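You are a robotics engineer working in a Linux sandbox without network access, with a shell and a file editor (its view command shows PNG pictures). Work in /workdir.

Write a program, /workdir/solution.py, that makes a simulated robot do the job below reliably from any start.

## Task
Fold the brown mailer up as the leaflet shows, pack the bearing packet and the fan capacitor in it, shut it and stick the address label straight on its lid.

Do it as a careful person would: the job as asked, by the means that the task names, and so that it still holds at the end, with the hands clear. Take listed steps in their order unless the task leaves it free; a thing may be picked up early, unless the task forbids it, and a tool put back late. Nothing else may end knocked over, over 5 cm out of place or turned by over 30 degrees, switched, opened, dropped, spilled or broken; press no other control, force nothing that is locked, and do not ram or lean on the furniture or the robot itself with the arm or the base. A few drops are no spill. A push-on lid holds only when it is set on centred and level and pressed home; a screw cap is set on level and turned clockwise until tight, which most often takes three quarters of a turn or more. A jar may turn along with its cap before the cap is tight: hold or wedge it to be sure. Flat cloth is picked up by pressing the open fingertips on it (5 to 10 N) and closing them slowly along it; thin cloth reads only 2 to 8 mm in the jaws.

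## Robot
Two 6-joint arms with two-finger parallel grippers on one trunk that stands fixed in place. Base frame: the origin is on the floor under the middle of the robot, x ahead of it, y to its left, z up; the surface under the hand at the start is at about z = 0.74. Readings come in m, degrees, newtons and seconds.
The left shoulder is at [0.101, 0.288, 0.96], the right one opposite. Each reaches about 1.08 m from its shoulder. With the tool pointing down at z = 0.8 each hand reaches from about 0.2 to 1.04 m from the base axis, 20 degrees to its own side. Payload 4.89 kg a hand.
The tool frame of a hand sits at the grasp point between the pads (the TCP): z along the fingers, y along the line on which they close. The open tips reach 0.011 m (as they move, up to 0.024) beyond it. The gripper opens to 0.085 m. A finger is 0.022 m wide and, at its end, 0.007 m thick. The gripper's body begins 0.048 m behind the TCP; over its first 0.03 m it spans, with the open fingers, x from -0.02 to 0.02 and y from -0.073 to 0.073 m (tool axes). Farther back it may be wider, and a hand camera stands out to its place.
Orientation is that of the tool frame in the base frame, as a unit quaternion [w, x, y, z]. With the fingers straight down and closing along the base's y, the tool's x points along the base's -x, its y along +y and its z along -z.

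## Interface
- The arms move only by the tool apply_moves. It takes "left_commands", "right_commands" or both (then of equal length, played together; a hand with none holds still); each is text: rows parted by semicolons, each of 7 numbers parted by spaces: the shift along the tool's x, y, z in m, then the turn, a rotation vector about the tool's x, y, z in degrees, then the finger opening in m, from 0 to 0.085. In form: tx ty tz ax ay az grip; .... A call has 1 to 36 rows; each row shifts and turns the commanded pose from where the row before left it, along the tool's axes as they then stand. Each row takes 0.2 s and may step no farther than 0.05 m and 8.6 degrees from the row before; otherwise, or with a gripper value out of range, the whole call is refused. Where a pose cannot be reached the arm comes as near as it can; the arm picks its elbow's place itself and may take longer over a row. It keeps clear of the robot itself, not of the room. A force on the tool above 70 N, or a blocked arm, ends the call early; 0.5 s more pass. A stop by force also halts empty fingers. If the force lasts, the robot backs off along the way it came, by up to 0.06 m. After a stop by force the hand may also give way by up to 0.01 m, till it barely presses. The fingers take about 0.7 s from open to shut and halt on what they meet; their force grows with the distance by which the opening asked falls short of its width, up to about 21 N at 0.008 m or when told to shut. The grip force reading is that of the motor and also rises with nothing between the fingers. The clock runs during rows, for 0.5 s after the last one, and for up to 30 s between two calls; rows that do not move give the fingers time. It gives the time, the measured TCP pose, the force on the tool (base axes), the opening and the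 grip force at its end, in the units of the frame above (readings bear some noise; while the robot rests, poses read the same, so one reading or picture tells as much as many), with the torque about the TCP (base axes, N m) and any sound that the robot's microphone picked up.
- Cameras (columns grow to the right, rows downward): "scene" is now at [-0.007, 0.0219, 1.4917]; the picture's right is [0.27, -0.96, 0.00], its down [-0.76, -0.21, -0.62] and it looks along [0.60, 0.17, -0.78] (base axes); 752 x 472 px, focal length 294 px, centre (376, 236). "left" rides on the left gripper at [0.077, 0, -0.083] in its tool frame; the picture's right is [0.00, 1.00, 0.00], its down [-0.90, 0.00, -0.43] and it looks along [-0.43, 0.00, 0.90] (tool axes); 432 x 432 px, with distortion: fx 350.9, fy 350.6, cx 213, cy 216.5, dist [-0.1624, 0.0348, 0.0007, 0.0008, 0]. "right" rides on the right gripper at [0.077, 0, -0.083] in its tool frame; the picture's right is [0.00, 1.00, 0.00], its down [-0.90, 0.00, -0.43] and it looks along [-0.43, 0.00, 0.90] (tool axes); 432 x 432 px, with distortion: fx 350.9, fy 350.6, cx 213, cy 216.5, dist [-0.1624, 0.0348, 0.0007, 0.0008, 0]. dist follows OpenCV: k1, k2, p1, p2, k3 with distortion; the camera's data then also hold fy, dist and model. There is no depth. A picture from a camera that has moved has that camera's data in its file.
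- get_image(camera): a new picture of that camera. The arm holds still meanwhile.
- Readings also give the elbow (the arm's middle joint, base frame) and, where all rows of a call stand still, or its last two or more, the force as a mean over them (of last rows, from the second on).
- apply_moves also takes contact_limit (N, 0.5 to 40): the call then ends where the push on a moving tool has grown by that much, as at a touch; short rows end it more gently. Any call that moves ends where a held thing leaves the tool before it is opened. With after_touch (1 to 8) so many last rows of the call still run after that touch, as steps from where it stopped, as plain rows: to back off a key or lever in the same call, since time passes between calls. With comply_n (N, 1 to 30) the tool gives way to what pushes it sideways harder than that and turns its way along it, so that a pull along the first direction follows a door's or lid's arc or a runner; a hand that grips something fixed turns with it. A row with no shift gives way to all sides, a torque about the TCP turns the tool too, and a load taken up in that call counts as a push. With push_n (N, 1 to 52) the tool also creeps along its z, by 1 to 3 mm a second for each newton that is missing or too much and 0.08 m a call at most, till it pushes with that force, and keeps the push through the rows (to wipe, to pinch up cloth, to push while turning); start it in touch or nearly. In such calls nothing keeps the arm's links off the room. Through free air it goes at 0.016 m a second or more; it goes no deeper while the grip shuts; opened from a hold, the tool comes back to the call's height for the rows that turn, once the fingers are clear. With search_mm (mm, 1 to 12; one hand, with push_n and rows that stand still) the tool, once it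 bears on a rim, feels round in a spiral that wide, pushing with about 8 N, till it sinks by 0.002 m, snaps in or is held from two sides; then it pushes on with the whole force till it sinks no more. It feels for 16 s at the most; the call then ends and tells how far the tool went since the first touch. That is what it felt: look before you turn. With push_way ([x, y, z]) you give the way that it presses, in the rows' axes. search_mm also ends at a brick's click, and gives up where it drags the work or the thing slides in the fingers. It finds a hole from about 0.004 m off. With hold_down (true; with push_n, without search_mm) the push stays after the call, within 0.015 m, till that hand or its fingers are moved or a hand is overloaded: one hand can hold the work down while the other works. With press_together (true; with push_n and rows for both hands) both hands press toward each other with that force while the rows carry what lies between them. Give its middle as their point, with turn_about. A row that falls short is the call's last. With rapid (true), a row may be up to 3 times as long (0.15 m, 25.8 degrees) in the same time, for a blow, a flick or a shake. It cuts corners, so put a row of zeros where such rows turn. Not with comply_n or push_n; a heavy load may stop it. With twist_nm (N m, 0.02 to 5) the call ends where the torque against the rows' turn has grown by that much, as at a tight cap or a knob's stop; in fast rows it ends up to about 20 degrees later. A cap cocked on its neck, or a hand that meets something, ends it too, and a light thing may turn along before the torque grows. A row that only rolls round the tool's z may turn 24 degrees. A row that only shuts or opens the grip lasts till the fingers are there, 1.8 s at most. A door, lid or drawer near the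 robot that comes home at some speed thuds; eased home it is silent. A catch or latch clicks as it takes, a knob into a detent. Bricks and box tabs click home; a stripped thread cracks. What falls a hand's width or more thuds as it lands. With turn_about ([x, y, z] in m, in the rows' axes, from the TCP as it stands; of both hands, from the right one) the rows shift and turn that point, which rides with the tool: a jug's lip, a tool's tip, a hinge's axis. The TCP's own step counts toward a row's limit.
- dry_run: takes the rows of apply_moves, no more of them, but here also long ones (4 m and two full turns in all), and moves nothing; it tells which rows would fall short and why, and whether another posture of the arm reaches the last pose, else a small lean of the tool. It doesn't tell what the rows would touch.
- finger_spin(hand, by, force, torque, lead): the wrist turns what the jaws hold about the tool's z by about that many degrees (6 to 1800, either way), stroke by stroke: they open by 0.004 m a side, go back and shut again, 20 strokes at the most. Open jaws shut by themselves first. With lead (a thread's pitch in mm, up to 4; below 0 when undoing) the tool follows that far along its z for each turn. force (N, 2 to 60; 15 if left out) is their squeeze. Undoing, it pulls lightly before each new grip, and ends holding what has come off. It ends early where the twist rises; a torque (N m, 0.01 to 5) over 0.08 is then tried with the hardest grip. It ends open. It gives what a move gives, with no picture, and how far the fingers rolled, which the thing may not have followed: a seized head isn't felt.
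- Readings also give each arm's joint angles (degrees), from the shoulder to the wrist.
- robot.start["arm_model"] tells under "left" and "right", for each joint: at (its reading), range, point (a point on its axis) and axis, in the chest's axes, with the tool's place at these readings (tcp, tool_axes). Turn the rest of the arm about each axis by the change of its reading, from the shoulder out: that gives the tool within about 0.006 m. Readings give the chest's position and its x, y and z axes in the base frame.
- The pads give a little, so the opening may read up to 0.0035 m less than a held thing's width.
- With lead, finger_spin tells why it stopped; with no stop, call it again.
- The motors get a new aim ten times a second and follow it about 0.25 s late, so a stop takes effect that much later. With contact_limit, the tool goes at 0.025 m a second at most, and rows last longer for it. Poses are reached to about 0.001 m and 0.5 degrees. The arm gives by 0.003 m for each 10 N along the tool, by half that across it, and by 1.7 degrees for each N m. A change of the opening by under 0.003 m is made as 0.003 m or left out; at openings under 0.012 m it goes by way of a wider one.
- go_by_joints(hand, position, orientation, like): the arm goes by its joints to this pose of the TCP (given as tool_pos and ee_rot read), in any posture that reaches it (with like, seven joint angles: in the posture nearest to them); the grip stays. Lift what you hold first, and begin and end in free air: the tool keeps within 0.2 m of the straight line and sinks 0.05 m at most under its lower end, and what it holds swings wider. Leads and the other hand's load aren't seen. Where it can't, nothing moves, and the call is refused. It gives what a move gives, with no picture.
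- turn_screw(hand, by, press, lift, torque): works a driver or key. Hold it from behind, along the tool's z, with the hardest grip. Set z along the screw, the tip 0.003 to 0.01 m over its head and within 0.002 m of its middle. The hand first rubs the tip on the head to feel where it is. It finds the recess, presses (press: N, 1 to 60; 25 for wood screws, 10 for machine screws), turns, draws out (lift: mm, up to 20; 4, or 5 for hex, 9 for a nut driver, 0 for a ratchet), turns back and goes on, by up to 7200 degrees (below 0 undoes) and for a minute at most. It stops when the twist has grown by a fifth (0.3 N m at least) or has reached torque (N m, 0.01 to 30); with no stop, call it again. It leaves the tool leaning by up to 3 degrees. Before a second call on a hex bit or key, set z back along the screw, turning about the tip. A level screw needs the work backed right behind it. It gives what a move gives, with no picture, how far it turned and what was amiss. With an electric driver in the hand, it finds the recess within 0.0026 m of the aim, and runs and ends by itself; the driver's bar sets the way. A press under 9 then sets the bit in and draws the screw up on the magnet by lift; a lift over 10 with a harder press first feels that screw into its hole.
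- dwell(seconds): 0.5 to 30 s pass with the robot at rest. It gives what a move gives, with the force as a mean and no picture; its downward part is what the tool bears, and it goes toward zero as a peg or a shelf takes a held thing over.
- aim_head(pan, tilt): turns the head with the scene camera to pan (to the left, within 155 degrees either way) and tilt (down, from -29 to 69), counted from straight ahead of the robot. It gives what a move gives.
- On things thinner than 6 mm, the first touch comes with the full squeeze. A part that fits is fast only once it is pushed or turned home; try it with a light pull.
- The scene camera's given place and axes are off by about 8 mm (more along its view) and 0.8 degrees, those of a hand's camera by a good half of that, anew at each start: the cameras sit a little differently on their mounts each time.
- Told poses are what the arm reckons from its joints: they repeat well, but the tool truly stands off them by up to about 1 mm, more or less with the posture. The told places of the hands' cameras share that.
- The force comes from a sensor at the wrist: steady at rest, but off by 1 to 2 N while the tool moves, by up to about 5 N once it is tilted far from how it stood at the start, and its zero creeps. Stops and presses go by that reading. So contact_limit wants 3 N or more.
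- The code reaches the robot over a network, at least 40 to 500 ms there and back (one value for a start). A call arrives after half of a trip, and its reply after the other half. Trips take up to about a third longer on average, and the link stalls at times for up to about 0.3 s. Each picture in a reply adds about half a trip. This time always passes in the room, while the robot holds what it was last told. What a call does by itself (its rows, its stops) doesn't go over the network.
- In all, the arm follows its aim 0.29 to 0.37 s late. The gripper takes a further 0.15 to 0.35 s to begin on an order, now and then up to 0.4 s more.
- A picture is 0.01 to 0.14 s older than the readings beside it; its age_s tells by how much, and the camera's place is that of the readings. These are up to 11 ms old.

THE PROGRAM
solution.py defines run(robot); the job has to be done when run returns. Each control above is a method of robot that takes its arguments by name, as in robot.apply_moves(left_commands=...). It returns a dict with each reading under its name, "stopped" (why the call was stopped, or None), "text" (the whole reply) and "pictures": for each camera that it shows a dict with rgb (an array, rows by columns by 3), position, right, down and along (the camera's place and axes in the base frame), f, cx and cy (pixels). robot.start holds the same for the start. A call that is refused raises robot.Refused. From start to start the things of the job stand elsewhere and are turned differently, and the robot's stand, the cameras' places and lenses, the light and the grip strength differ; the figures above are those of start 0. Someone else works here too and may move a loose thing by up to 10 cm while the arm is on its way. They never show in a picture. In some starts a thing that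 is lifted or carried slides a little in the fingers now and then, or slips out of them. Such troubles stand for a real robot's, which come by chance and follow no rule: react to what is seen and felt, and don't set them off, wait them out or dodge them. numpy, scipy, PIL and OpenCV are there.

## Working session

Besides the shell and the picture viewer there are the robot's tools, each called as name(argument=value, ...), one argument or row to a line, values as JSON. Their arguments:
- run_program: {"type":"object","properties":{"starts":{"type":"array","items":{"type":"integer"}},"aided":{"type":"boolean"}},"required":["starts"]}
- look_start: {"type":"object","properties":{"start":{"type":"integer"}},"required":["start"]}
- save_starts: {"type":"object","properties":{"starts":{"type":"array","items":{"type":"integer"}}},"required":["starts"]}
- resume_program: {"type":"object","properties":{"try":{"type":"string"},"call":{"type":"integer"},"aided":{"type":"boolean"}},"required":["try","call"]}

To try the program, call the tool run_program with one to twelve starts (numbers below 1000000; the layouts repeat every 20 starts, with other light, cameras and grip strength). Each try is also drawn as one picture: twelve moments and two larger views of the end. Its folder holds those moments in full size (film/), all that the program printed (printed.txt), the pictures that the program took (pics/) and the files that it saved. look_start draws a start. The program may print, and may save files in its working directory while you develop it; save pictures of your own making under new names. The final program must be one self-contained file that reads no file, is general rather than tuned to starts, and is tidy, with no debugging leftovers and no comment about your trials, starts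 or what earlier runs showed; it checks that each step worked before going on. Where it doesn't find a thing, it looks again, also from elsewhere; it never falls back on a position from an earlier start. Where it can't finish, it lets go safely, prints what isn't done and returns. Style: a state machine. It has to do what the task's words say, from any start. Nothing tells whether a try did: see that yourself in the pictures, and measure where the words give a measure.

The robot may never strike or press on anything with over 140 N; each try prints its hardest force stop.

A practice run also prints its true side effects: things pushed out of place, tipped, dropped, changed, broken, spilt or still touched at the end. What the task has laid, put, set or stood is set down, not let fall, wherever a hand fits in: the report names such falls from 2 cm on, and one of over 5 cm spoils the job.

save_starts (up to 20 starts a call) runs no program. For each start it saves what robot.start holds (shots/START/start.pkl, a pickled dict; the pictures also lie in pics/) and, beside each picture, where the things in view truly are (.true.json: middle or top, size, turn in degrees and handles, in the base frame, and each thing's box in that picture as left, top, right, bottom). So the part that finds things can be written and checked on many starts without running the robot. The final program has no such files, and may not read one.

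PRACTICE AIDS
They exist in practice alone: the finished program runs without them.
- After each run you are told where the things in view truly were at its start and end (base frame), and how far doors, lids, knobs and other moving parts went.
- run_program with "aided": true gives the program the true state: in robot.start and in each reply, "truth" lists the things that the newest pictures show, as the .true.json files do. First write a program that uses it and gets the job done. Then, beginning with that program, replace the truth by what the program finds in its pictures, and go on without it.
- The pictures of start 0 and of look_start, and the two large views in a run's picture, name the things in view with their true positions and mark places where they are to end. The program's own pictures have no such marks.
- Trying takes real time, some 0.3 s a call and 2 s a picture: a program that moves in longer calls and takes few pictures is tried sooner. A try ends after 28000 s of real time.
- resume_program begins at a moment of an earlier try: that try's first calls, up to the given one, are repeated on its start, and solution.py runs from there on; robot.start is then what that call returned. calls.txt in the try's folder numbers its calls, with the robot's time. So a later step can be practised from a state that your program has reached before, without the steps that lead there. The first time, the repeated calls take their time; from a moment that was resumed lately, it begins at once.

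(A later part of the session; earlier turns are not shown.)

```bash
cd /workdir; cat dev/src/e_job.py | sed -n 1,470p
```

```text
# ---------------------------------------------------------------- the job

BASE = Frame()
CAMERAS = ("scene", "left", "right")
HAND_CAMERA_ERROR = (4, 4, 5, 0.5, 0.5, 0.5, 0.5)
SCENE_CAMERA_ERROR = (8, 8, 12, 0.8, 0.8, 0.8, 0.5)
PLACE_SPREAD = {"x": 20, "y": 20, "yaw": 10}
GRIP_HEIGHT, CARRY_HEIGHT = 8.0, 85.0
LABEL_HEIGHT, LABEL_PLACE = 70.0, -21.0
EARS = [(name, side) for side in SIDES for name in ("front ear", "back ear")]


def lid_point(slope, out, v=0.0, below=0.0):
    """A point `out` from the lid's hinge and `below` its plane, with the lid at a slope over the opening."""
    return LID_HINGE + vec(-out * cos(slope) - below * sin(slope), v, out * sin(slope) - below * cos(slope))


class Job:
    """A state machine. Each state is a method that returns the name of the next."""

    MOST_VISITS, MOST_TROUBLES = 12, 5

    def __init__(self, robot):
        self.arms = Arms(robot)
        self.mounts = {camera: np.zeros(7) for camera in CAMERAS}
        self.gains = {camera: np.ones(3) for camera in CAMERAS}
        chest = 1000 * np.array(robot.start["chest position"])
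        self.shoulders = {side: chest + 1000 * np.array(robot.start["arm_model"][HAND[side]]["point"][0])
                          for side in SIDES}
        self.state = "survey"
        self.visits, self.troubles = Counter(), Counter()
        self.table = None
        self.site = None
        self.mailer = None
        self.goods = {}
        self.locked = set()
        self.packed = set()
        self.label = None
        self.stationed = False
        self.pressed_home = False
        self.label_grip = None
        self.labelled = False

    def run(self):
        while self.state != "done":
            self.visits[self.state] += 1
            stuck = self.state != "inspect" and self.visits[self.state] > self.MOST_VISITS
            if stuck or self.troubles[self.state] >= self.MOST_TROUBLES:
                print(f"Gave up at '{self.state}'. Not done: {', '.join(self.left_to_do())}.")
                break
            try:
                self.state = getattr(self, self.state)()
            except Trouble as trouble:
                print(f"{self.state}: {trouble}")
                self.troubles[self.state] += 1
                self.let_go()
                self.state = "inspect" if self.label else "survey"
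        self.release_label()
        self.let_go()

    def left_to_do(self):
        parts = {"folding": len(self.locked) == 2, **{f"packing the {name}": name in self.packed for name in GOODS},
                 "shutting": self.is_shut(), "labelling": self.labelled}
        return [part for part, done in parts.items() if not done]

    def let_go(self):
        """Frees both hands and takes them out of the way."""
        for action in (self.loosen, self.stand_aside):
            try:
                action()
            except Trouble as trouble:
                print(f"letting go: {trouble}")

    def loosen(self):
        for side in SIDES:
            self.arms.resume_from_reading(side)
        self.arms.move({side: [Pose(grip=min(self.arms.width(side) + 14, OPEN), rows=4)] for side in SIDES})
        self.arms.rise(SIDES, 30)

    # ------------------------------------------------------------ looking

    @property
    def frame(self):
        return Frame.of(self.mailer)

    @property
    def depth(self):
        """How far the middle of the mailer's bottom lies behind the table's edge."""
        return self.table.place_of(self.mailer)[0]

    def angle(self, hinge):
        return self.mailer.get(hinge, 0.0)

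    def is_shut(self):
        return self.pressed_home and self.angle("tuck") > 65 and self.slope < 12

    def look(self, *cameras):
        return [View(self.arms.call("get_image", camera=camera)["pictures"][camera], self.mounts[camera],
                     self.gains[camera]) for camera in cameras]

    def go_over(self, poses, slack=150):
        """Takes hands to poses by a way that leads over everything on the table."""
        height = TABLE + (275 if self.mailer and self.angle("back") > 10 and not self.is_shut() else 170)

        def aloft(side, point):
            shoulder = self.shoulders[side][:2]
            share = min(1, EASY_REACH / np.linalg.norm(point[:2] - shoulder))
            return point if point[2] > height - 5 else vec(*shoulder + share * (point[:2] - shoulder), height)

        self.arms.travel({side: [Pose(aloft(side, self.arms.point(side))), pose._replace(point=aloft(side, pose.point)),
                                 pose._replace(rows=2)] for side, pose in poses.items()}, slack=150)
        self.arms.check_places(poses, slack)

    def stretch(self, state):
        """How far a thing is from the shoulder of the hand that is nearest to it."""
        return np.linalg.norm((state["x"], state["y"]) - self.shoulders[self.nearest_hand(state)][:2])

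    def stand_aside(self, sides=SIDES):
        self.go_over({side: tip(BASE, (480, side * 520, 290), lean(), OPEN) for side in sides})

    def descend(self, poses):
        """Lowers open hands round something, and stops short if a fingertip comes down on it."""
        for side in poses:
            self.arms.resume_from_reading(side)
        self.arms.move({side: [pose] for side, pose in poses.items()}, step=4, contact_limit=8)

    def view_mailer(self, tilt=38):
        """Pictures of the mailer from the front and from both sides."""
        self.go_over({side: gaze(self.frame, vec(15, 0, 50), 430, -side * 90, tilt) for side in SIDES})
        return self.look(*CAMERAS)

    def find_mailer(self, views):
        """Brings the mailer's place and angles up to date, also if it has been moved."""
        spreads = {**PLACE_SPREAD, **{hinge: 6 for hinge in MAILER.panels if abs(self.angle(hinge)) > 1}}
        if "back" in spreads:
            spreads.update(lid=10, tuck=6)
        if self.is_shut():
            spreads = PLACE_SPREAD
            self.mailer.update(front=90, back=90, lid=90, tuck=90)
        state = fit(MAILER, views, self.mailer, spreads)
        if agreement(MAILER, views, state) < 0.55:
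            guess = search(MAILER, views, self.mailer, grid(140, 140, 10), np.arange(-45, 46, 5), 9)
            state = max(state, fit(MAILER, views, guess, spreads), key=lambda each: agreement(MAILER, views, each))
        if max(agreement(MAILER, [view], state, 2.5) for view in views) < 0.45:
            raise Trouble("the mailer is not to be seen as expected")
        self.mailer = state

    def confirm_mailer(self):
        """A last look from where the hands are, before they go down to the mailer."""
        before = self.frame
        self.find_mailer(self.look(*CAMERAS))
        if np.abs(before.place_of(self.mailer)).max() > 12:
            raise Trouble("the mailer has been moved")

    def check_fold(self, angles):
        """Looks whether hinges have come to the expected angles, or only part of the way."""
        views = self.view_mailer()
        spreads = {**PLACE_SPREAD, **dict.fromkeys(angles, 10)}
        states = [fit(MAILER, views, {**self.mailer, **{hinge: self.angle(hinge) + share * (angle - self.angle(hinge))
                                                        for hinge, angle in angles.items()}}, spreads, (14, 10, 6, 4, 3))
                  for share in (1, 0.75, 0.5, 0)]
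        scores = vec(*(coverage(MAILER, views, state) for state in states))
        scores[0] += 0.2 * np.ptp(scores)
        self.mailer = states[scores.argmax()]
        self.find_mailer(views)
        return self.next_step()

    def find_good(self, name):
        """Spots a good on the table; if the head's camera does not show it, the hands' cameras look too."""
        shape = GOODS[name].shape
        state = spot(shape, self.look("scene"), self.table)
        for side, across in itertools.product(SIDES, (150, 450)):
            if state is None:
                self.stand_aside([-side])
                self.go_over({side: gaze(self.table, vec(200, side * across, 0), 520, 0, 15)})
                state = spot(shape, self.look(HAND[side], "scene"), self.table)
        if state is None:
            raise Trouble(f"the {name} is not to be seen")
        self.goods[name] = state

    def find_label(self):
        """Looks for the label where it was last seen, and else on all that stands on the table."""
        if self.label and self.look_for_label(self.label):
            return
        islands = sorted(self.survey_site().islands(), key=lambda state: np.hypot(state["x"], state["y"]))
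        if not any(self.look_for_label(state) for state in islands if np.hypot(state["x"], state["y"]) < 1100):
            raise Trouble("the label is not to be seen")

    def look_for_label(self, near):
        """Tells whether the label lies near a place. Its u points away from its free end, which faces the robot."""
        side = self.nearest_hand(near)
        self.go_over({side: gaze(Frame(near["x"], near["y"]), LABEL_HEIGHT * UP, 330, 0, 25)})
        views = self.look(HAND[side])
        state = search(LABEL, views, {**near, "z": LABEL_HEIGHT}, grid(120, 120, 5), np.arange(0, 180, 6), 4)
        state = fit(LABEL, views, state, PLACE_SPREAD)
        if agreement(LABEL, views, state, 2) < 0.5:
            return False
        self.label = {**state, "yaw": wrap(state["yaw"], 180)}
        return True

    def survey_site(self):
        self.stand_aside()
        views = self.look(*CAMERAS)
        self.find_mailer(views[:1])
        for name in GOODS.keys() - self.packed:
            state = spot(GOODS[name].shape, views, self.table)
            if state:
                self.goods[name] = fit(GOODS[name].shape, views, state, PLACE_SPREAD, (4, 3, 3))
            else:
                self.find_good(name)
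        return Site(self.table, views, self.mailer, {name: self.goods[name] for name in GOODS.keys() - self.packed})

    # ------------------------------------------------------------ states: finding the way

    def survey(self):
        """Finds the blank, sets the cameras right by it, and finds the table's edge."""
        self.stand_aside()
        if self.visits["survey"] > 1:
            self.arms.call("aim_head", pan=20 * (-1) ** self.visits["survey"], tilt=50)
        views = self.look("scene")
        state = search(MAILER, views, BASE.state(650), grid(300, 450, 25), np.arange(0, 360, 10), 18)
        state = search(MAILER, views, state, grid(24, 24, 6), np.arange(-9, 10, 3), 7)
        middle = Frame(*Frame.of(state).point(BALANCE * ALONG)[:2])
        for outward, distance, yaw, tilt in ((170, 380, 60, 5), (130, 330, 0, 15), (0, 480, -75, 25)):
            self.go_over({side: gaze(middle, vec(-30, side * outward, 0), distance, side * yaw, tilt) for side in SIDES})
            views += self.look("left", "right")
        errors = []
        for camera, mount in self.mounts.items():
            mount[:] = 0
            errors.append((mount, SCENE_CAMERA_ERROR if camera == "scene" else HAND_CAMERA_ERROR))
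        state = fit(MAILER, views, state, PLACE_SPREAD, (30, 20, 12, 8, 5, 4, 3, 3), errors)
        if agreement(MAILER, views, state) < 0.55:
            raise Trouble("the blank is not to be seen")
        edge = search(TABLE_EDGE, views[:1], middle.state(-170), grid(200, 0, 4), np.arange(-20, 21), 8)
        edge = fit(TABLE_EDGE, views, edge, {"x": 20, "yaw": 5})
        if agreement(TABLE_EDGE, views, edge) < 0.3:
            raise Trouble("the table's edge is not to be seen")
        for camera, mount in self.mounts.items():
            self.gains[camera] *= colour_gain([view for view in views if view.mount is mount], state)
        self.mailer = state
        self.table = Frame.of(edge)
        self.find_label()
        return "bring_to_edge"

    def inspect(self):
        try:
            self.find_mailer(self.view_mailer())
        except Trouble:
            self.stand_aside()
            views = self.look("scene")
            self.mailer = search(MAILER, views, self.mailer, grid(300, 400, 16), np.arange(-60, 61, 10), 12)
            self.find_mailer(views)
            self.find_mailer(self.view_mailer())
        return self.next_step()

    def next_step(self):
        """The first step of the job that is not yet done."""
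        if len(self.locked) < 2:
            return self.next_fold()
        if self.slope > 70 and (self.depth < BOX_DEPTH - 15 or len(self.packed) == len(GOODS) and not self.stationed):
            return "move_box"
        if len(self.packed) < len(GOODS):
            return "pack"
        if not self.is_shut():
            return "shut_lid" if self.slope < 62 else "fold_wings"
        if not self.labelled:
            return "lay_label" if self.label_grip else "peel_label"
        return "press_label"

    def next_fold(self):
        """The next step toward the tray. A wall that later folds build on is bent again only if it has sunk far."""
        off, skew = self.depth - OVERHANG_DEPTH, abs(wrap(self.mailer["yaw"] - self.table.yaw))
        if self.angle("back") < 10 and not (-5 < off < 3 and skew < 1.2):
            return "bring_to_edge"
        if not (-16 < off < 12 and skew < 5):
            raise Trouble("the half folded mailer has left its place at the edge")
        if not self.locked:
            if self.angle("back") < (79 if self.angle("front") < 30 else 60):
                return "fold_back_wall"
            if self.angle("front") < (79 if max(map(self.angle, EARS)) < 30 else 60):
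                return "fold_front_wall"
            if min(map(self.angle, EARS)) < 65:
                return "fold_ears"
        return "fold_side_wall"

    # ------------------------------------------------------------ states: sliding the blank to the edge

    def bring_to_edge(self):
        """Slides the blank, a stroke at a time, till it juts over the edge with its lid away from it."""
        site = self.site = self.survey_site()
        u, v, yaw = self.table.place_of(self.mailer)
        pushable = abs(yaw) < 15 and CORNER[1] * abs(sin(yaw)) - 4 < u - OVERHANG_DEPTH < 115
        handy = [name for name, state in site.goods.items() if self.stretch(state) < EASY_REACH]
        roomy = len(handy) == len(site.goods) and folding_room(site, handy, vec(v))[0] > 0
        if pushable and roomy and abs(self.mailer["y"] - 40) < 175:
            goal = np.linspace((u, v, yaw), (OVERHANG_DEPTH - PLAY, v, 0), 12)
            self.slide(PUSH, [self.table.state(*place) for place in goal])
            return "inspect"
        for count in range(len(handy), -1, -1):
            for staying in itertools.combinations(handy, count):
                strokes = plan_slide(site, self.mailer, staying, self.shoulders)
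                if strokes and count < len(site.goods):
                    self.park(min(site.goods.keys() - staying, key=lambda name: site.goods[name]["x"]), site, strokes)
                elif strokes:
                    self.slide(*strokes[0])
                if strokes:
                    return "bring_to_edge"
        raise Trouble("there is no room to turn the blank")

    def slide(self, cage, states):
        """Sets the fingertips into two corners of the blank and leads it through these states."""
        arms = self.arms
        axes = lean(yaw=0 if abs(cage.easy) < 90 else 180)

        def fingers(state, side, height, gap=0.0, rows=1):
            corner = cage.corners[side]
            return tip(Frame.of(state), corner + gap * np.sign(corner) + height * UP, axes, rows=rows)

        self.go_over({side: fingers(self.mailer, side, 50, 4) for side in SIDES}, slack=6)
        self.confirm_mailer()
        arms.travel({side: [fingers(self.mailer, side, 8, 4, 3)] for side in SIDES})
        for side in SIDES:
            over_table = self.table.local(arms.point(side))[0] > 0
            if not (over_table and arms.touch(side, fingers(self.mailer, side, -4, 4), 3)):
                arms.move({side: [fingers(self.mailer, side, 0, 4, 3)]})
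        way, stops, stop = [dict(self.mailer), *states], 0, ""
        while way and stops < 25:
            heights = {side: arms.point(side)[2] - fingers(way[0], side, 0).point[2] for side in SIDES}
            if max(heights.values()) > CARD - 1:
                break
            # A fingertip has to bear on the table, or it rides up on the card. One that snags is eased for a step.
            press = {side: -0.4 if HAND[side] in stop else 1.0 for side in SIDES}
            try:
                arms.move({side: [fingers(way[0], side, max(heights[side], -1) - press[side], rows=2)] for side in SIDES},
                          step=10)
                self.mailer.update(way.pop(0))
                stop = ""
            except Trouble as trouble:
                stops, stop = stops + 1, str(trouble)
        arms.rise(SIDES, 60)

    def park(self, name, site, strokes):
        side = self.nearest_hand(site.goods[name])
        place = plan_parking(site, name, strokes, self.shoulders[side])
        self.look_closely(side, name)
        self.pick(side, name)
        self.put_on_table(side, name, Frame.of(self.table.state(*place)))

    def nearest_hand(self, state):
        return LEFT if state["y"] > 0 else RIGHT

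    # ------------------------------------------------------------ states: folding the tray

    def hold(self, side, u, v, axes, force=30, start=110):
        """Pins the card to the table with a fingertip."""
        touch = vec(u, v, CARD - 1 + tip_radius(axes, UP))
        self.arms.travel({side: [tip(self.frame, vec(u, v, start), axes), tip(self.frame, touch + 12 * UP, axes)]})
        self.arms.travel({side: [tip(self.frame, touch, axes, rows=4)]})
        self.arms.bear_down(side, force)

    def fold_back_wall(self):
        """Tips the blank over the edge to get a finger under the lid, then overbends the back wall."""
        arms, frame, edge = self.arms, self.frame, -self.depth
        tipping, pressing = lean(-12, 0, 90), lean(10, 10, -110)

        def seesaw(angle):
            normal = vec(-sin(angle), 0, cos(angle))
            place = vec(edge - 80 * cos(angle), -40, -80 * sin(angle))
            return tip(frame, place + normal * (CARD + tip_radius(tipping, normal)), tipping)

        def behind(angle, out):
            """A point `out` from the bottom along the back wall and the sagging lid, and the normal there."""
            sag = angle + max(out - WALL, 0) / 12
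            place = vec(HALF_DEPTH, 0, CARD / 2) + min(out, WALL) * vec(cos(angle), 0, sin(angle))
            return place + max(out - WALL, 0) * vec(cos(sag), 0, sin(sag)), vec(sin(sag), 0, -cos(sag))

        def under_wing(angle):
            place, normal = behind(angle, 135)
            gap = np.interp(angle, (20, 40, 60, 80), (22, 18, 14, 11))
            return tip(frame, place + 108 * ACROSS + gap * normal, lean(0, 65, 90 - angle))

        def on_back(angle, out, v, axes):
            place, normal = behind(angle, out)
            return tip(frame, place + v * ACROSS + normal * (CARD / 2 + tip_radius(axes, normal)), axes)

        scooping = lean(0, 65, 70)
        self.go_over({RIGHT: tip(frame, vec(edge - 80, -40, 60), tipping), LEFT: tip(frame, vec(185, 200, 120), scooping)})
        arms.travel({RIGHT: [seesaw(-8)], LEFT: [tip(frame, vec(185, 180, 30), scooping)]})
        arms.travel({RIGHT: [seesaw(angle) for angle in range(-6, 21, 2)]})
        arms.travel({LEFT: [tip(frame, vec(185, 108, 30), scooping)]}, step=20)
        arms.travel({RIGHT: [*map(seesaw, range(18, -9, -2)), tip(frame, vec(edge - 80, -40, 100), tipping)]})
        self.hold(RIGHT, 10, -60, lean(-20, -20, 30))
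        arms.travel({LEFT: [under_wing(angle) for angle in (*range(20, 91, 5), *range(85, 34, -5))]})
        arms.rise([RIGHT], 90)
        self.hold(RIGHT, -5, -150, lean(0, -30, 90))
        rising = [under_wing(angle) for angle in range(40, 126, 5)]
        sliding = [on_back(125, 125, 70, lean(5, 48, -65)), on_back(125, 100, 35, lean(10, 25, -100)),
                   on_back(125, 70, 10, pressing), on_back(125, 48, 0, pressing)]
        bending = [on_back(angle, 48, 0, pressing) for angle in range(130, 161, 5)]
        arms.travel({LEFT: rising})
        arms.move({LEFT: sliding}, step=15)
        arms.move({LEFT: bending}, step=3)
        arms.wait(8)
        arms.move({LEFT: (rising[5:] + sliding + bending)[::-1]}, step=15)
        arms.travel({LEFT: [Pose(arms.point(LEFT) + frame.axes @ (0, 100, 50))]})
        arms.rise([RIGHT], 150)
        return self.check_fold({"back": 88, ("wing", LEFT): 8, **{("back ear", side): -16 for side in SIDES}})

    def fold_front_wall(self):
        """Lifts the front wall from below, where it juts over the edge, and overbends it."""
        arms, frame = self.arms, self.frame
        lifting, holding, v = lean(-13), lean(-10, 25), -40

        def on_wall(angle, gap=0.0):
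            out, deep = (60.4, np.interp(angle, (0, 30, 90), (21, 17, 13.4))) if angle <= 105 else (47, 0)
            place = vec(-HALF_DEPTH - out * cos(angle) - CARD / 2 * sin(angle) - gap, v,
                        CARD / 2 + out * sin(angle) - CARD / 2 * cos(angle))
            return tip(frame, place, lifting, at=(-PAD_HALF_WIDTH, 0, -deep))

        self.go_over({LEFT: tip(frame, vec(-20, 90, 170), holding), RIGHT: tip(frame, vec(-146, v - 40, 170), lifting)})
        arms.travel({RIGHT: [tip(frame, vec(-146, v, 60), lifting), tip(frame, vec(-140, v, -19), lifting)]})
        self.hold(LEFT, 15, 60, holding, 35)
        arms.travel({RIGHT: [on_wall(0, 2), on_wall(0, -0.5)]}, step=4)
        arms.move({RIGHT: [on_wall(angle) for angle in (5, 10, 20, 40)]}, step=4)
        arms.move({RIGHT: [on_wall(angle) for angle in range(45, 136, 5)]}, step=8)
        arms.move({RIGHT: [on_wall(155)]}, step=2)
        arms.wait(8)
        arms.move({RIGHT: [*map(on_wall, range(155, 69, -5)), tip(frame, vec(-100, v, 100), lifting)]})
        arms.rise([LEFT], 100)
        return self.check_fold({"front": 88, **{("front ear", side): -18 for side in SIDES}})

    def fold_ears(self):
        """Sweeps the two ears of one side inward, well past their place."""
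        arms, frame = self.arms, self.frame
        side = min(EARS, key=lambda ear: self.angle(ear) > 65)[1]
        holding, waiting = lean_out(-side, -12, 12), lean_out(side, 0, 20)
        self.go_over({side: tip(frame, vec(-40, side * 210, 170), waiting),
                      -side: tip(frame, vec(-15, -side * 40, 170), holding)})
        self.hold(-side, 8, -side * 15, holding, start=130)
        for end, wall in ((-1, "front"), (1, "back")):
            self.sweep_ear(side, end, self.angle(wall))
        arms.rise([-side], 130)
        return self.check_fold({("front ear", side): 83, ("back ear", side): 83})

    def sweep_ear(self, side, end, wall):
        arms, frame = self.arms, self.frame
        upward, inward, outward = vec(end * cos(wall), 0, sin(wall)), vec(-end * sin(wall), 0, cos(wall)), side * ACROSS

        def hand(angle):
            leans = ((10, -12, -20), (45, 45, 30), (30, 0, -30)) if end > 0 else ((20, 2, 0), (20, 20, 20), (0, 0, 0))
            return lean_out(side, *(np.interp(angle, (0, 90, 160), values) for values in leans))

        def on_ear(angle, gap=0.0, height=None):
            height = height or np.interp(angle, (0, 90, 145), (22 if end > 0 else 30, 28, 13))
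            normal = outward * sin(angle) - inward * cos(angle)
            place = vec(end * HALF_DEPTH, side * EAR_HINGE, CARD / 2) + height * upward
            place += 40 * (outward * cos(angle) + inward * sin(angle))
            return tip(frame, place + normal * (CARD / 2 + gap + tip_radius(hand(angle), normal)), hand(angle))

        approach = [(115, 215, 110), (112, 190, 25)] if end > 0 else [(-100, 130, 110)]
        arms.travel({side: [tip(frame, vec(u, side * v, z), hand(0)) for u, v, z in approach] + [on_ear(-22, 9 if end > 0 else 15)]})
        arms.travel({side: [on_ear(angle) for angle in range(-20, 91, 10)]})
        arms.move({side: [on_ear(angle) for angle in (100, 110, 120, 130, 140, 145)]})
        arms.wait(4)
        arms.move({side: [on_ear(angle, height=13) for angle in range(145, 79, -10)] + [on_ear(70, 5, 13)]})
        arms.travel({side: [Pose(arms.point(side) + frame.axes @ (0, side * 70, 100))]})

    def fold_side_wall(self):
```

```bash
cd /workdir; head -c 5000 runs/079_start42/log.txt; echo; echo ......; head -c 6000 runs/079_start20/log.txt; du -sh runs/079_start42
```

```text
STATE survey call 0
#1 [4] stand_aside:899 l:479.3,520.2,289.9 F=0,0,0 w=85.0 r:480.0,-519.8,289.5 F=0,0,-0 w=85.0 | mailer@589,108,1,167,0 packet@444,358,9,59,0 capacitor@431,257,9,-53,0 feeder@765,-230,52,-126,0 label@721,-198,70,-126,0
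#2 [4] survey:1000 pic scene
#3 [9] survey:1005 l:523.4,228.3,263.8 F=1,0,-1 w=85.0 r:521.8,-122.6,263.7 F=0,-1,1 w=85.0
#4 [9] survey:1006 pic left
#5 [9] survey:1006 pic right
#6 [14] survey:1005 l:492.4,182.5,212.4 F=0,0,0 w=85.0 r:493.4,-78.1,212.5 F=0,-0,1 w=85.0
#7 [14] survey:1006 pic left
#8 [14] survey:1006 pic right
#9 [20] survey:1005 l:486.9,174.9,339.9 F=0,0,-0 w=85.0 r:486.1,-69.6,340.4 F=0,-0,-1 w=85.0
#10 [20] survey:1006 pic left
#11 [20] survey:1006 pic right
#12 [26] stand_aside:899 l:-377.9,-197.4,289.1 F=0,-0,0 w=85.0 r:636.0,31.7,289.7 F=-1,-0,-0 w=85.0
#13 [26] survey_site:983 pic scene
#14 [26] survey_site:983 pic left
#15 [26] survey_site:983 pic right
   SEEN agree=0.98 depth=235.4 y=107 yaw=-102.7 err -0.1,-0.7,0.3 
#16 [32] look_for_label:972 r:298.3,158.2,273.8 F=0,0,-0 w=85.0
#17 [32] look_for_label:973 pic right
   SEEN find_label address label 720.6,-198.3,-36.4 err -0.4,-0.3,-0.4
STATE bring_to_edge call 17
#18 [37] stand_aside:899 l:-378.7,-197.1,289.6 F=0,0,0 w=85.0 r:636.0,32.3,290.8 F=-0,0,-0 w=85.0
#19 [37] survey_site:983 pic scene
#20 [37] survey_site:983 pic left
#21 [37] survey_site:983 pic right
   SEEN agree=0.98 depth=235.4 y=107 yaw=-102.7 err -0.1,-0.7,0.3 
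#22 [46] look_closely:1385 l:-110.6,-173.6,194.8 F=0,1,-0 w=85.0
#23 [46] look_closely:1386 pic left
   SEEN look_closely fan capacitor 427.4,252.9,126.6 err -3.6,-4.1,-0.4
#24 [50] pick:1412 l:-106.1,-189.5,70.6 F=-0,1,0 w=79.2
#25 [50] pick:1413 pic left
#26 [52] pick:1418 l:-106.7,-188.5,40.3 F=-0,0,1 w=79.2
#27 [55] pick:1419 l:-106.9,-187.5,14.9 F=-0,0,0 w=79.2
#28 [58] pick:1420 l:-106.8,-187.6,8.6 F=-0,0,1 w=56.0 | capacitor@433,255,10,-53,0
#29 [60] pick:1421 l:-107.0,-187.6,23.3 F=0,0,-0 w=56.0 | capacitor@433,255,24,-53,1
   SEEN pick fan capacitor 429.1,252.8,127.1 
#30 [62] carry_over:1445 l:-106.7,-187.8,92.9 F=-0,-0,-1 w=56.0 | capacitor@432,255,94,-53,1
#31 [65] carry_over:1445 l:-223.8,-108.2,91.2 F=0,-0,0 w=46.4 STOP stopped in row 7 (left hand): the held thing left the tool; the comman | capacitor@506,324,9,-70,0
#32 [67] carry_over:1445 l:-275.5,-72.7,91.2 F=-0,0,0 w=46.4
TROUBLE bring_to_edge the fan capacitor is not in the fingers
#33 [69] loosen:857 l:-275.5,-72.8,94.0 F=0,0,0 w=60.3 r:636.1,32.3,290.8 F=0,-0,-0 w=85.0
#34 [71] loosen:858 l:-275.4,-72.8,124.3 F=-0,0,0 w=60.3 r:635.9,32.1,321.1 F=0,0,-1 w=85.0
#35 [74] stand_aside:899 l:-377.8,-197.3,290.0 F=0,0,-0 w=85.0 r:635.9,32.4,289.5 F=0,0,1 w=85.0
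STATE inspect call 35
#36 [80] view_mailer:909 l:-40.4,120.0,309.4 F=-0,-0,-0 w=85.0 r:15.7,-170.3,315.0 F=0,-0,-1 w=85.0 SHORT left hand out of reach, approached as far as the arm can: row 23 (row 23: the arm would meet the other arm; short by 0.009 m and 3.0 degrees)
#37 [81] view_mailer:909 l:-40.6,120.1,309.5 F=-0,-0,0 w=85.0 r:15.5,-170.4,315.0 F=0,-0,0 w=85.0 SHORT left hand out of reach, approached as far as the arm can: row 1 (row 1: the arm would meet the other arm; short by 0.016 m and 6.0 degrees)
#38 [82] view_mailer:909 l:-40.6,120.1,309.5 F=-1,-0,0 w=85.0 r:15.5,-170.4,315.0 F=0,-1,-0 w=85.0 SHORT left hand out of reach, approached as far as the arm can: row 1 (row 1: the arm would meet the other arm; short by 0.016 m and 6.0 degrees)
#39 [84] view_mailer:909 l:-40.6,120.1,309.4 F=-0,0,0 w=85.0 r:15.5,-170.4,315.0 F=0,-0,-1 w=85.0 SHORT left hand out of reach, approached as far as the arm can: row 1 (row 1: the arm would meet the other arm; short by 0.016 m and 6.0 degrees)
#40 [85] view_mailer:909 l:-40.6,120.1,309.4 F=-0,0,0 w=85.0 r:15.6,-170.4,315.0 F=0,-0,-0 w=85.0 SHORT left hand out of reach, approached as far as the arm can: row 1 (row 1: the arm would meet the other arm; short by 0.016 m and 6.0 degrees)
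#41 [87] view_mailer:909 l:-40.6,120.1,309.4 F=-0,0,0 w=85.0 r:15.5,-170.4,315.0 F=0,-0,-1 w=85.0 SHORT left hand out of reach, approached as far as the arm can: row 1 (row 1: the arm would meet the other arm; short by 0.016 m and 6.0 degrees)
#42 [88] view_mailer:909 l:-40.6,120.1,309.4 F=-0,-0,-0 w=85.0 r:15.5,-170.4,315.0 F=0,-0,-0 w=85.0 SHORT left hand out of reach, approached as far as the arm can: row 1 (row 1: the arm would meet the other arm; short by 0.016 m and 6.0 degrees)
#43 [89] view_mailer:909 l:-40.6,120.1,309.4 F=-0,-0,0 w=85.0 r:15.5,-170.4,315.0 F=0,-0,-0 w=85.0 SHORT left hand out of reach, approached as far as the arm can: row 1 (row 1: the arm would meet the other arm; short by 0.016 m and 6.0 degrees)
#44 [91] view_mailer:909 l:-40.6,120.1,309.4 F=-0,-0,0 w=85.0 r:15.5,-170.4,315.0 F=0,-0,-0 w=85.0 SHORT left hand out of reach, approached as far as the arm can: row 1 (row 1: the arm would meet the other arm; short by 0.016 m and 6.0 degrees)
#45 [92] view_mailer:909 l:-40.6,120.1,309.4 F=-0,0,0 w=85.0 r:15
......
STATE survey call 0
#1 [3] stand_aside:899 l:479.8,520.3,290.1 F=0,1,-0 w=85.0 r:480.0,-520.4,289.7 F=0,0,0 w=85.0 | mailer@490,82,1,-89,0 packet@679,474,9,154,0 capacitor@579,408,9,7,0 feeder@794,-147,52,-117,0 label@745,-123,70,-117,0
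#2 [3] survey:1000 pic scene
#3 [7] survey:1005 l:528.6,262.4,263.8 F=-0,0,0 w=85.0 r:527.4,-88.0,263.4 F=1,-0,1 w=85.0
#4 [7] survey:1006 pic left
#5 [7] survey:1006 pic right
#6 [11] survey:1005 l:497.9,216.8,212.1 F=-1,1,0 w=85.0 r:498.9,-42.6,212.7 F=0,-1,0 w=85.0
#7 [11] survey:1006 pic left
#8 [11] survey:1006 pic right
#9 [14] survey:1005 l:492.3,209.7,340.4 F=-1,0,-0 w=85.0 r:491.9,-34.9,339.9 F=0,-0,-0 w=85.0
#10 [14] survey:1006 pic left
#11 [14] survey:1006 pic right
#12 [19] stand_aside:899 l:-4.7,437.3,288.7 F=0,1,-0 w=85.0 r:-18.2,-602.1,291.8 F=1,0,-0 w=85.0
#13 [19] survey_site:983 pic scene
#14 [19] survey_site:983 pic left
#15 [19] survey_site:983 pic right
   SEEN agree=0.99 depth=87.2 y=82 yaw=0.6 err 0.5,0.2,-0.4 
#16 [23] look_for_label:972 r:212.7,-216.6,274.1 F=-0,-0,-0 w=85.0
#17 [23] look_for_label:973 pic right
   SEEN find_label address label 745.2,-121.5,-26.7 err 0.2,1.5,0.3
STATE bring_to_edge call 17
#18 [27] stand_aside:899 l:-5.4,437.7,290.1 F=-0,1,0 w=85.0 r:-16.3,-602.6,288.8 F=0,0,-0 w=85.0
#19 [27] survey_site:983 pic scene
#20 [27] survey_site:983 pic left
#21 [27] survey_site:983 pic right
   SEEN agree=0.98 depth=87.2 y=82 yaw=0.6 err 0.5,0.3,-0.4 
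#22 [31] slide:1099 l:79.3,163.4,50.1 F=-1,-0,0 r:76.9,-162.4,51.9 F=1,-0,0
#23 [31] slide:1100 pic scene
#24 [31] slide:1100 pic left
#25 [31] slide:1100 pic right
   SEEN agree=0.78 depth=88.0 y=82 yaw=0.7 err 1.2,-0.2,-0.3 
#26 [33] slide:1101 l:78.4,163.5,8.7 F=-0,1,0 r:78.6,-163.3,7.7 F=0,-0,0
#27 [36] slide:1104 l:78.4,163.5,-0.2 F=-0,-0,1 STOP stopped in row 11 (left hand): the force on the tool changed by as muc
#28 [38] slide:1104 r:78.8,-163.5,-0.4 F=0,-0,1 STOP stopped in row 11 (right hand): the force on the tool changed by as mu
#29 [40] slide:1114 l:74.8,159.7,-0.0 F=1,2,2 r:73.9,-158.9,-0.4 F=2,-2,3
#30 [41] slide:1114 l:74.4,159.4,-0.0 F=2,1,2 r:73.9,-158.9,-0.4 F=2,-2,3
#31 [42] slide:1114 l:69.5,158.9,-0.3 F=1,-0,3 r:68.1,-158.4,-0.5 F=3,0,3 | mailer@485,82,2,-90,0
#32 [43] slide:1114 l:68.3,159.4,-0.4 F=2,1,3 r:68.9,-158.4,-0.4 F=3,-1,3 | mailer@479,82,1,-89,0
#33 [44] slide:1114 l:69.1,158.8,-0.3 F=3,0,2 r:68.5,-159.0,-0.4 F=4,-0,3 | mailer@473,82,2,-90,0
#34 [45] slide:1114 l:69.1,159.0,-0.1 F=2,-0,2 r:68.7,-158.7,-0.2 F=4,0,3 | mailer@468,82,2,-89,0
#35 [46] slide:1114 l:69.1,158.8,-0.4 F=2,1,3 r:68.8,-159.2,-0.7 F=3,-0,3 | mailer@462,82,2,-90,0
#36 [47] slide:1114 l:68.9,159.5,-0.5 F=2,-0,3 r:69.2,-159.4,-0.4 F=4,-0,3 | mailer@456,82,1,-89,0
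#37 [48] slide:1114 l:69.3,159.1,-0.0 F=3,0,3 r:69.0,-159.2,-0.4 F=4,-1,4 | mailer@450,82,2,-90,0
#38 [49] slide:1114 l:69.1,159.3,-0.3 F=2,1,3 r:68.8,-158.9,-0.5 F=3,-1,3 | mailer@444,82,1,-90,0
#39 [50] slide:1114 l:69.1,158.9,-0.4 F=3,-1,3 r:69.0,-158.7,-0.4 F=3,-0,4 | mailer@438,82,1,-90,0
#40 [52] slide:1114 l:69.2,159.4,-0.3 F=4,0,4 r:69.1,-158.5,-0.5 F=3,-1,3 | mailer@432,82,2,-90,0
#41 [53] slide:1114 l:69.5,159.0,-0.3 F=3,1,3 r:69.5,-158.5,-0.4 F=3,0,4 | mailer@426,82,2,-90,0
#42 [54] slide:1120 l:75.5,159.6,58.6 F=-1,-0,-0 r:74.9,-158.8,57.8 F=0,0,-0
STATE inspect call 42
#43 [58] view_mailer:909 l:15.7,170.1,314.4 F=-1,1,-0 w=85.0 r:15.5,-169.3,313.8 F=1,-0,0 w=84.8
#44 [58] view_mailer:910 pic scene
#45 [58] view_mailer:910 pic left
#46 [58] view_mailer:910 pic right
   SEEN agree=0.84 depth=21.8 y=83 yaw=0.3 err 0.1,0.7,0.3 
STATE fold_back_wall call 46
#47 [65] fold_back_wall:1167 l:185.3,201.0,119.8 F=-2,1,-0 r:-102.9,-40.4,60.6 F=1,-0,-1
#48 [66] fold_back_wall:1168 l:184.2,180.4,30.0 F=-2,0,0 r:-100.2,-39.9,16.3 F=1,0,-0
#49 [70] fold_back_wall:1169 r:-98.1,-39.9,-24.1 F=1,0,0 | mailer@423,82,10,-90,20
#50 [71] fold_back_wall:1170 l:184.9,108.0,30.1 F=-2,1,0
#51 [75] fold_back_wall:1171 r:-100.8,-40.3,99.5 F=1,0,-1 | mailer@422,81,8,-90,16
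#52 [78] hold:1137 r:9.6,-60.1,20.5 F=1,0,0 | wL=2
#53 [80] hold:1138 r:10.9,-59.9,10.9 F=1,-1,8 | B=8 lid=4 wL=10 mailer@422,81,4,-91,7
#54 [82] hold:1139 r:11.4,-59.8,7.1 F=1,-4,31 | B=13 lid=6 wL=18 mailer@422,81,1,-91,0
#55 [88] fold_back_wall:1173 l:180.7,107.9,70.6 F=-2,1,-0 r:11.4,-59.7,7.1 F=1,-4,31 | B=36 lid=1 wL=8
#56 [89] fold_back_wall:1174 r:10.8,-59.3,83.8 F=2,1,-0
#57 [92] hold:1137 r:-4.8,-149.8,20.3 F=2,0,1
#58 [94] hold:1138 r:-5.0,-150.6,7.9 F=2,-1,3
#59 [96] hold:1139 r:-4.9,-150.7,7.3 F=-4,0,30 | Rt=2
#60 [100] fold_back_wall:1180 l:-14.1,107.8,114.6 F=-1,1,2 r:-4.9,-150.7,7.3 F=-4,0,30 | lid=6 wL=11
#61 [104] fold_back_wall:1181 l:40.3,-0.5,45.6 F=1,-0,2 r:-4.8,-150.7,7.3 F=-4,0,30 | B=120 lid=1 wL=8
#62 [108] fold_back_wall:1182 l:22.2,-0.4,30.3 F=8,1,20 r:-4.7,-150.7,7.4 F=-4,-0,30 | eRB=-12 B=143 eLB=-12
#63 [116] fold_back_wall:1183 l:19.3,-0.3,26.1 F=4,0,12 r:-4.6,-150.8,7.4 F=-3,0,30 | eRB=-32 B=149 eLB=-32
#64 [124] fold_back_wall:1184 l:100.5,107.5,131.4 F=-2,0,0 r:-4.5,-150.8,7.4 F=-3,0,30 | eRB=-15 B=88 eLB=-15
#65 [126] fold_back_wall:1184 l:124.5,107.7,122.0 F=-2,0,0 r:-4.5,-150.8,7.4 F=-4,-0,30
#66 [128] fold_back_wall:1185 l:124.5,207.1,171.4 F=-2,1,-0 r:-4.4,-150.8,7.4 F=-3,0,30
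#67 [129] fold_back_wall:1186 r:-5.5,-148.8,147.2 F=1,-0,1
#68 [135] view_mailer:909 l:14.7,170.1,314.3 F=-0,1,0 w=85.0 r:15.8,-169.4,314.3 F=0,-0,0 w=85.0
#69 [135] view_mailer:910 pic scene
#70 [135] view_mailer:910 pic left
#71 [135] view_mailer:910 pic right
   SEEN agree=0.79 depth=18.1 y=81 yaw=0.2 err 0.4,-0.1,0.2 eRB=-12/-15
STATE fold_front_wall call 71
#72 [140] fold_front_wall:1200 l:-20.4,89.2,170.5 F=-2,0,0 r:-147.2,-79.9,171.2 F=-0,0,-1
#73 [142] fold_front_wall:1201 r:-139.9,-39.8,-18.8 F=0,1,-0
#74 [144] hold:1137 l:14.5,59.7,18.7 F=-1,1,0
#75 [145] hold:1138 l:15.8,60.5,6.3 F=-1,1,1
#76 [147] hold:1139 l:15.9,60.4,4.2 F=-2,1,35
#77 [148] fold_front_wall:1203 l:15.9,60.4,4.2 F=-2,0,35 r:-130.6,-40.1,-23.9 F=-9,-0,-1 | F=-2
#78 [152102M	runs/079_start42
```

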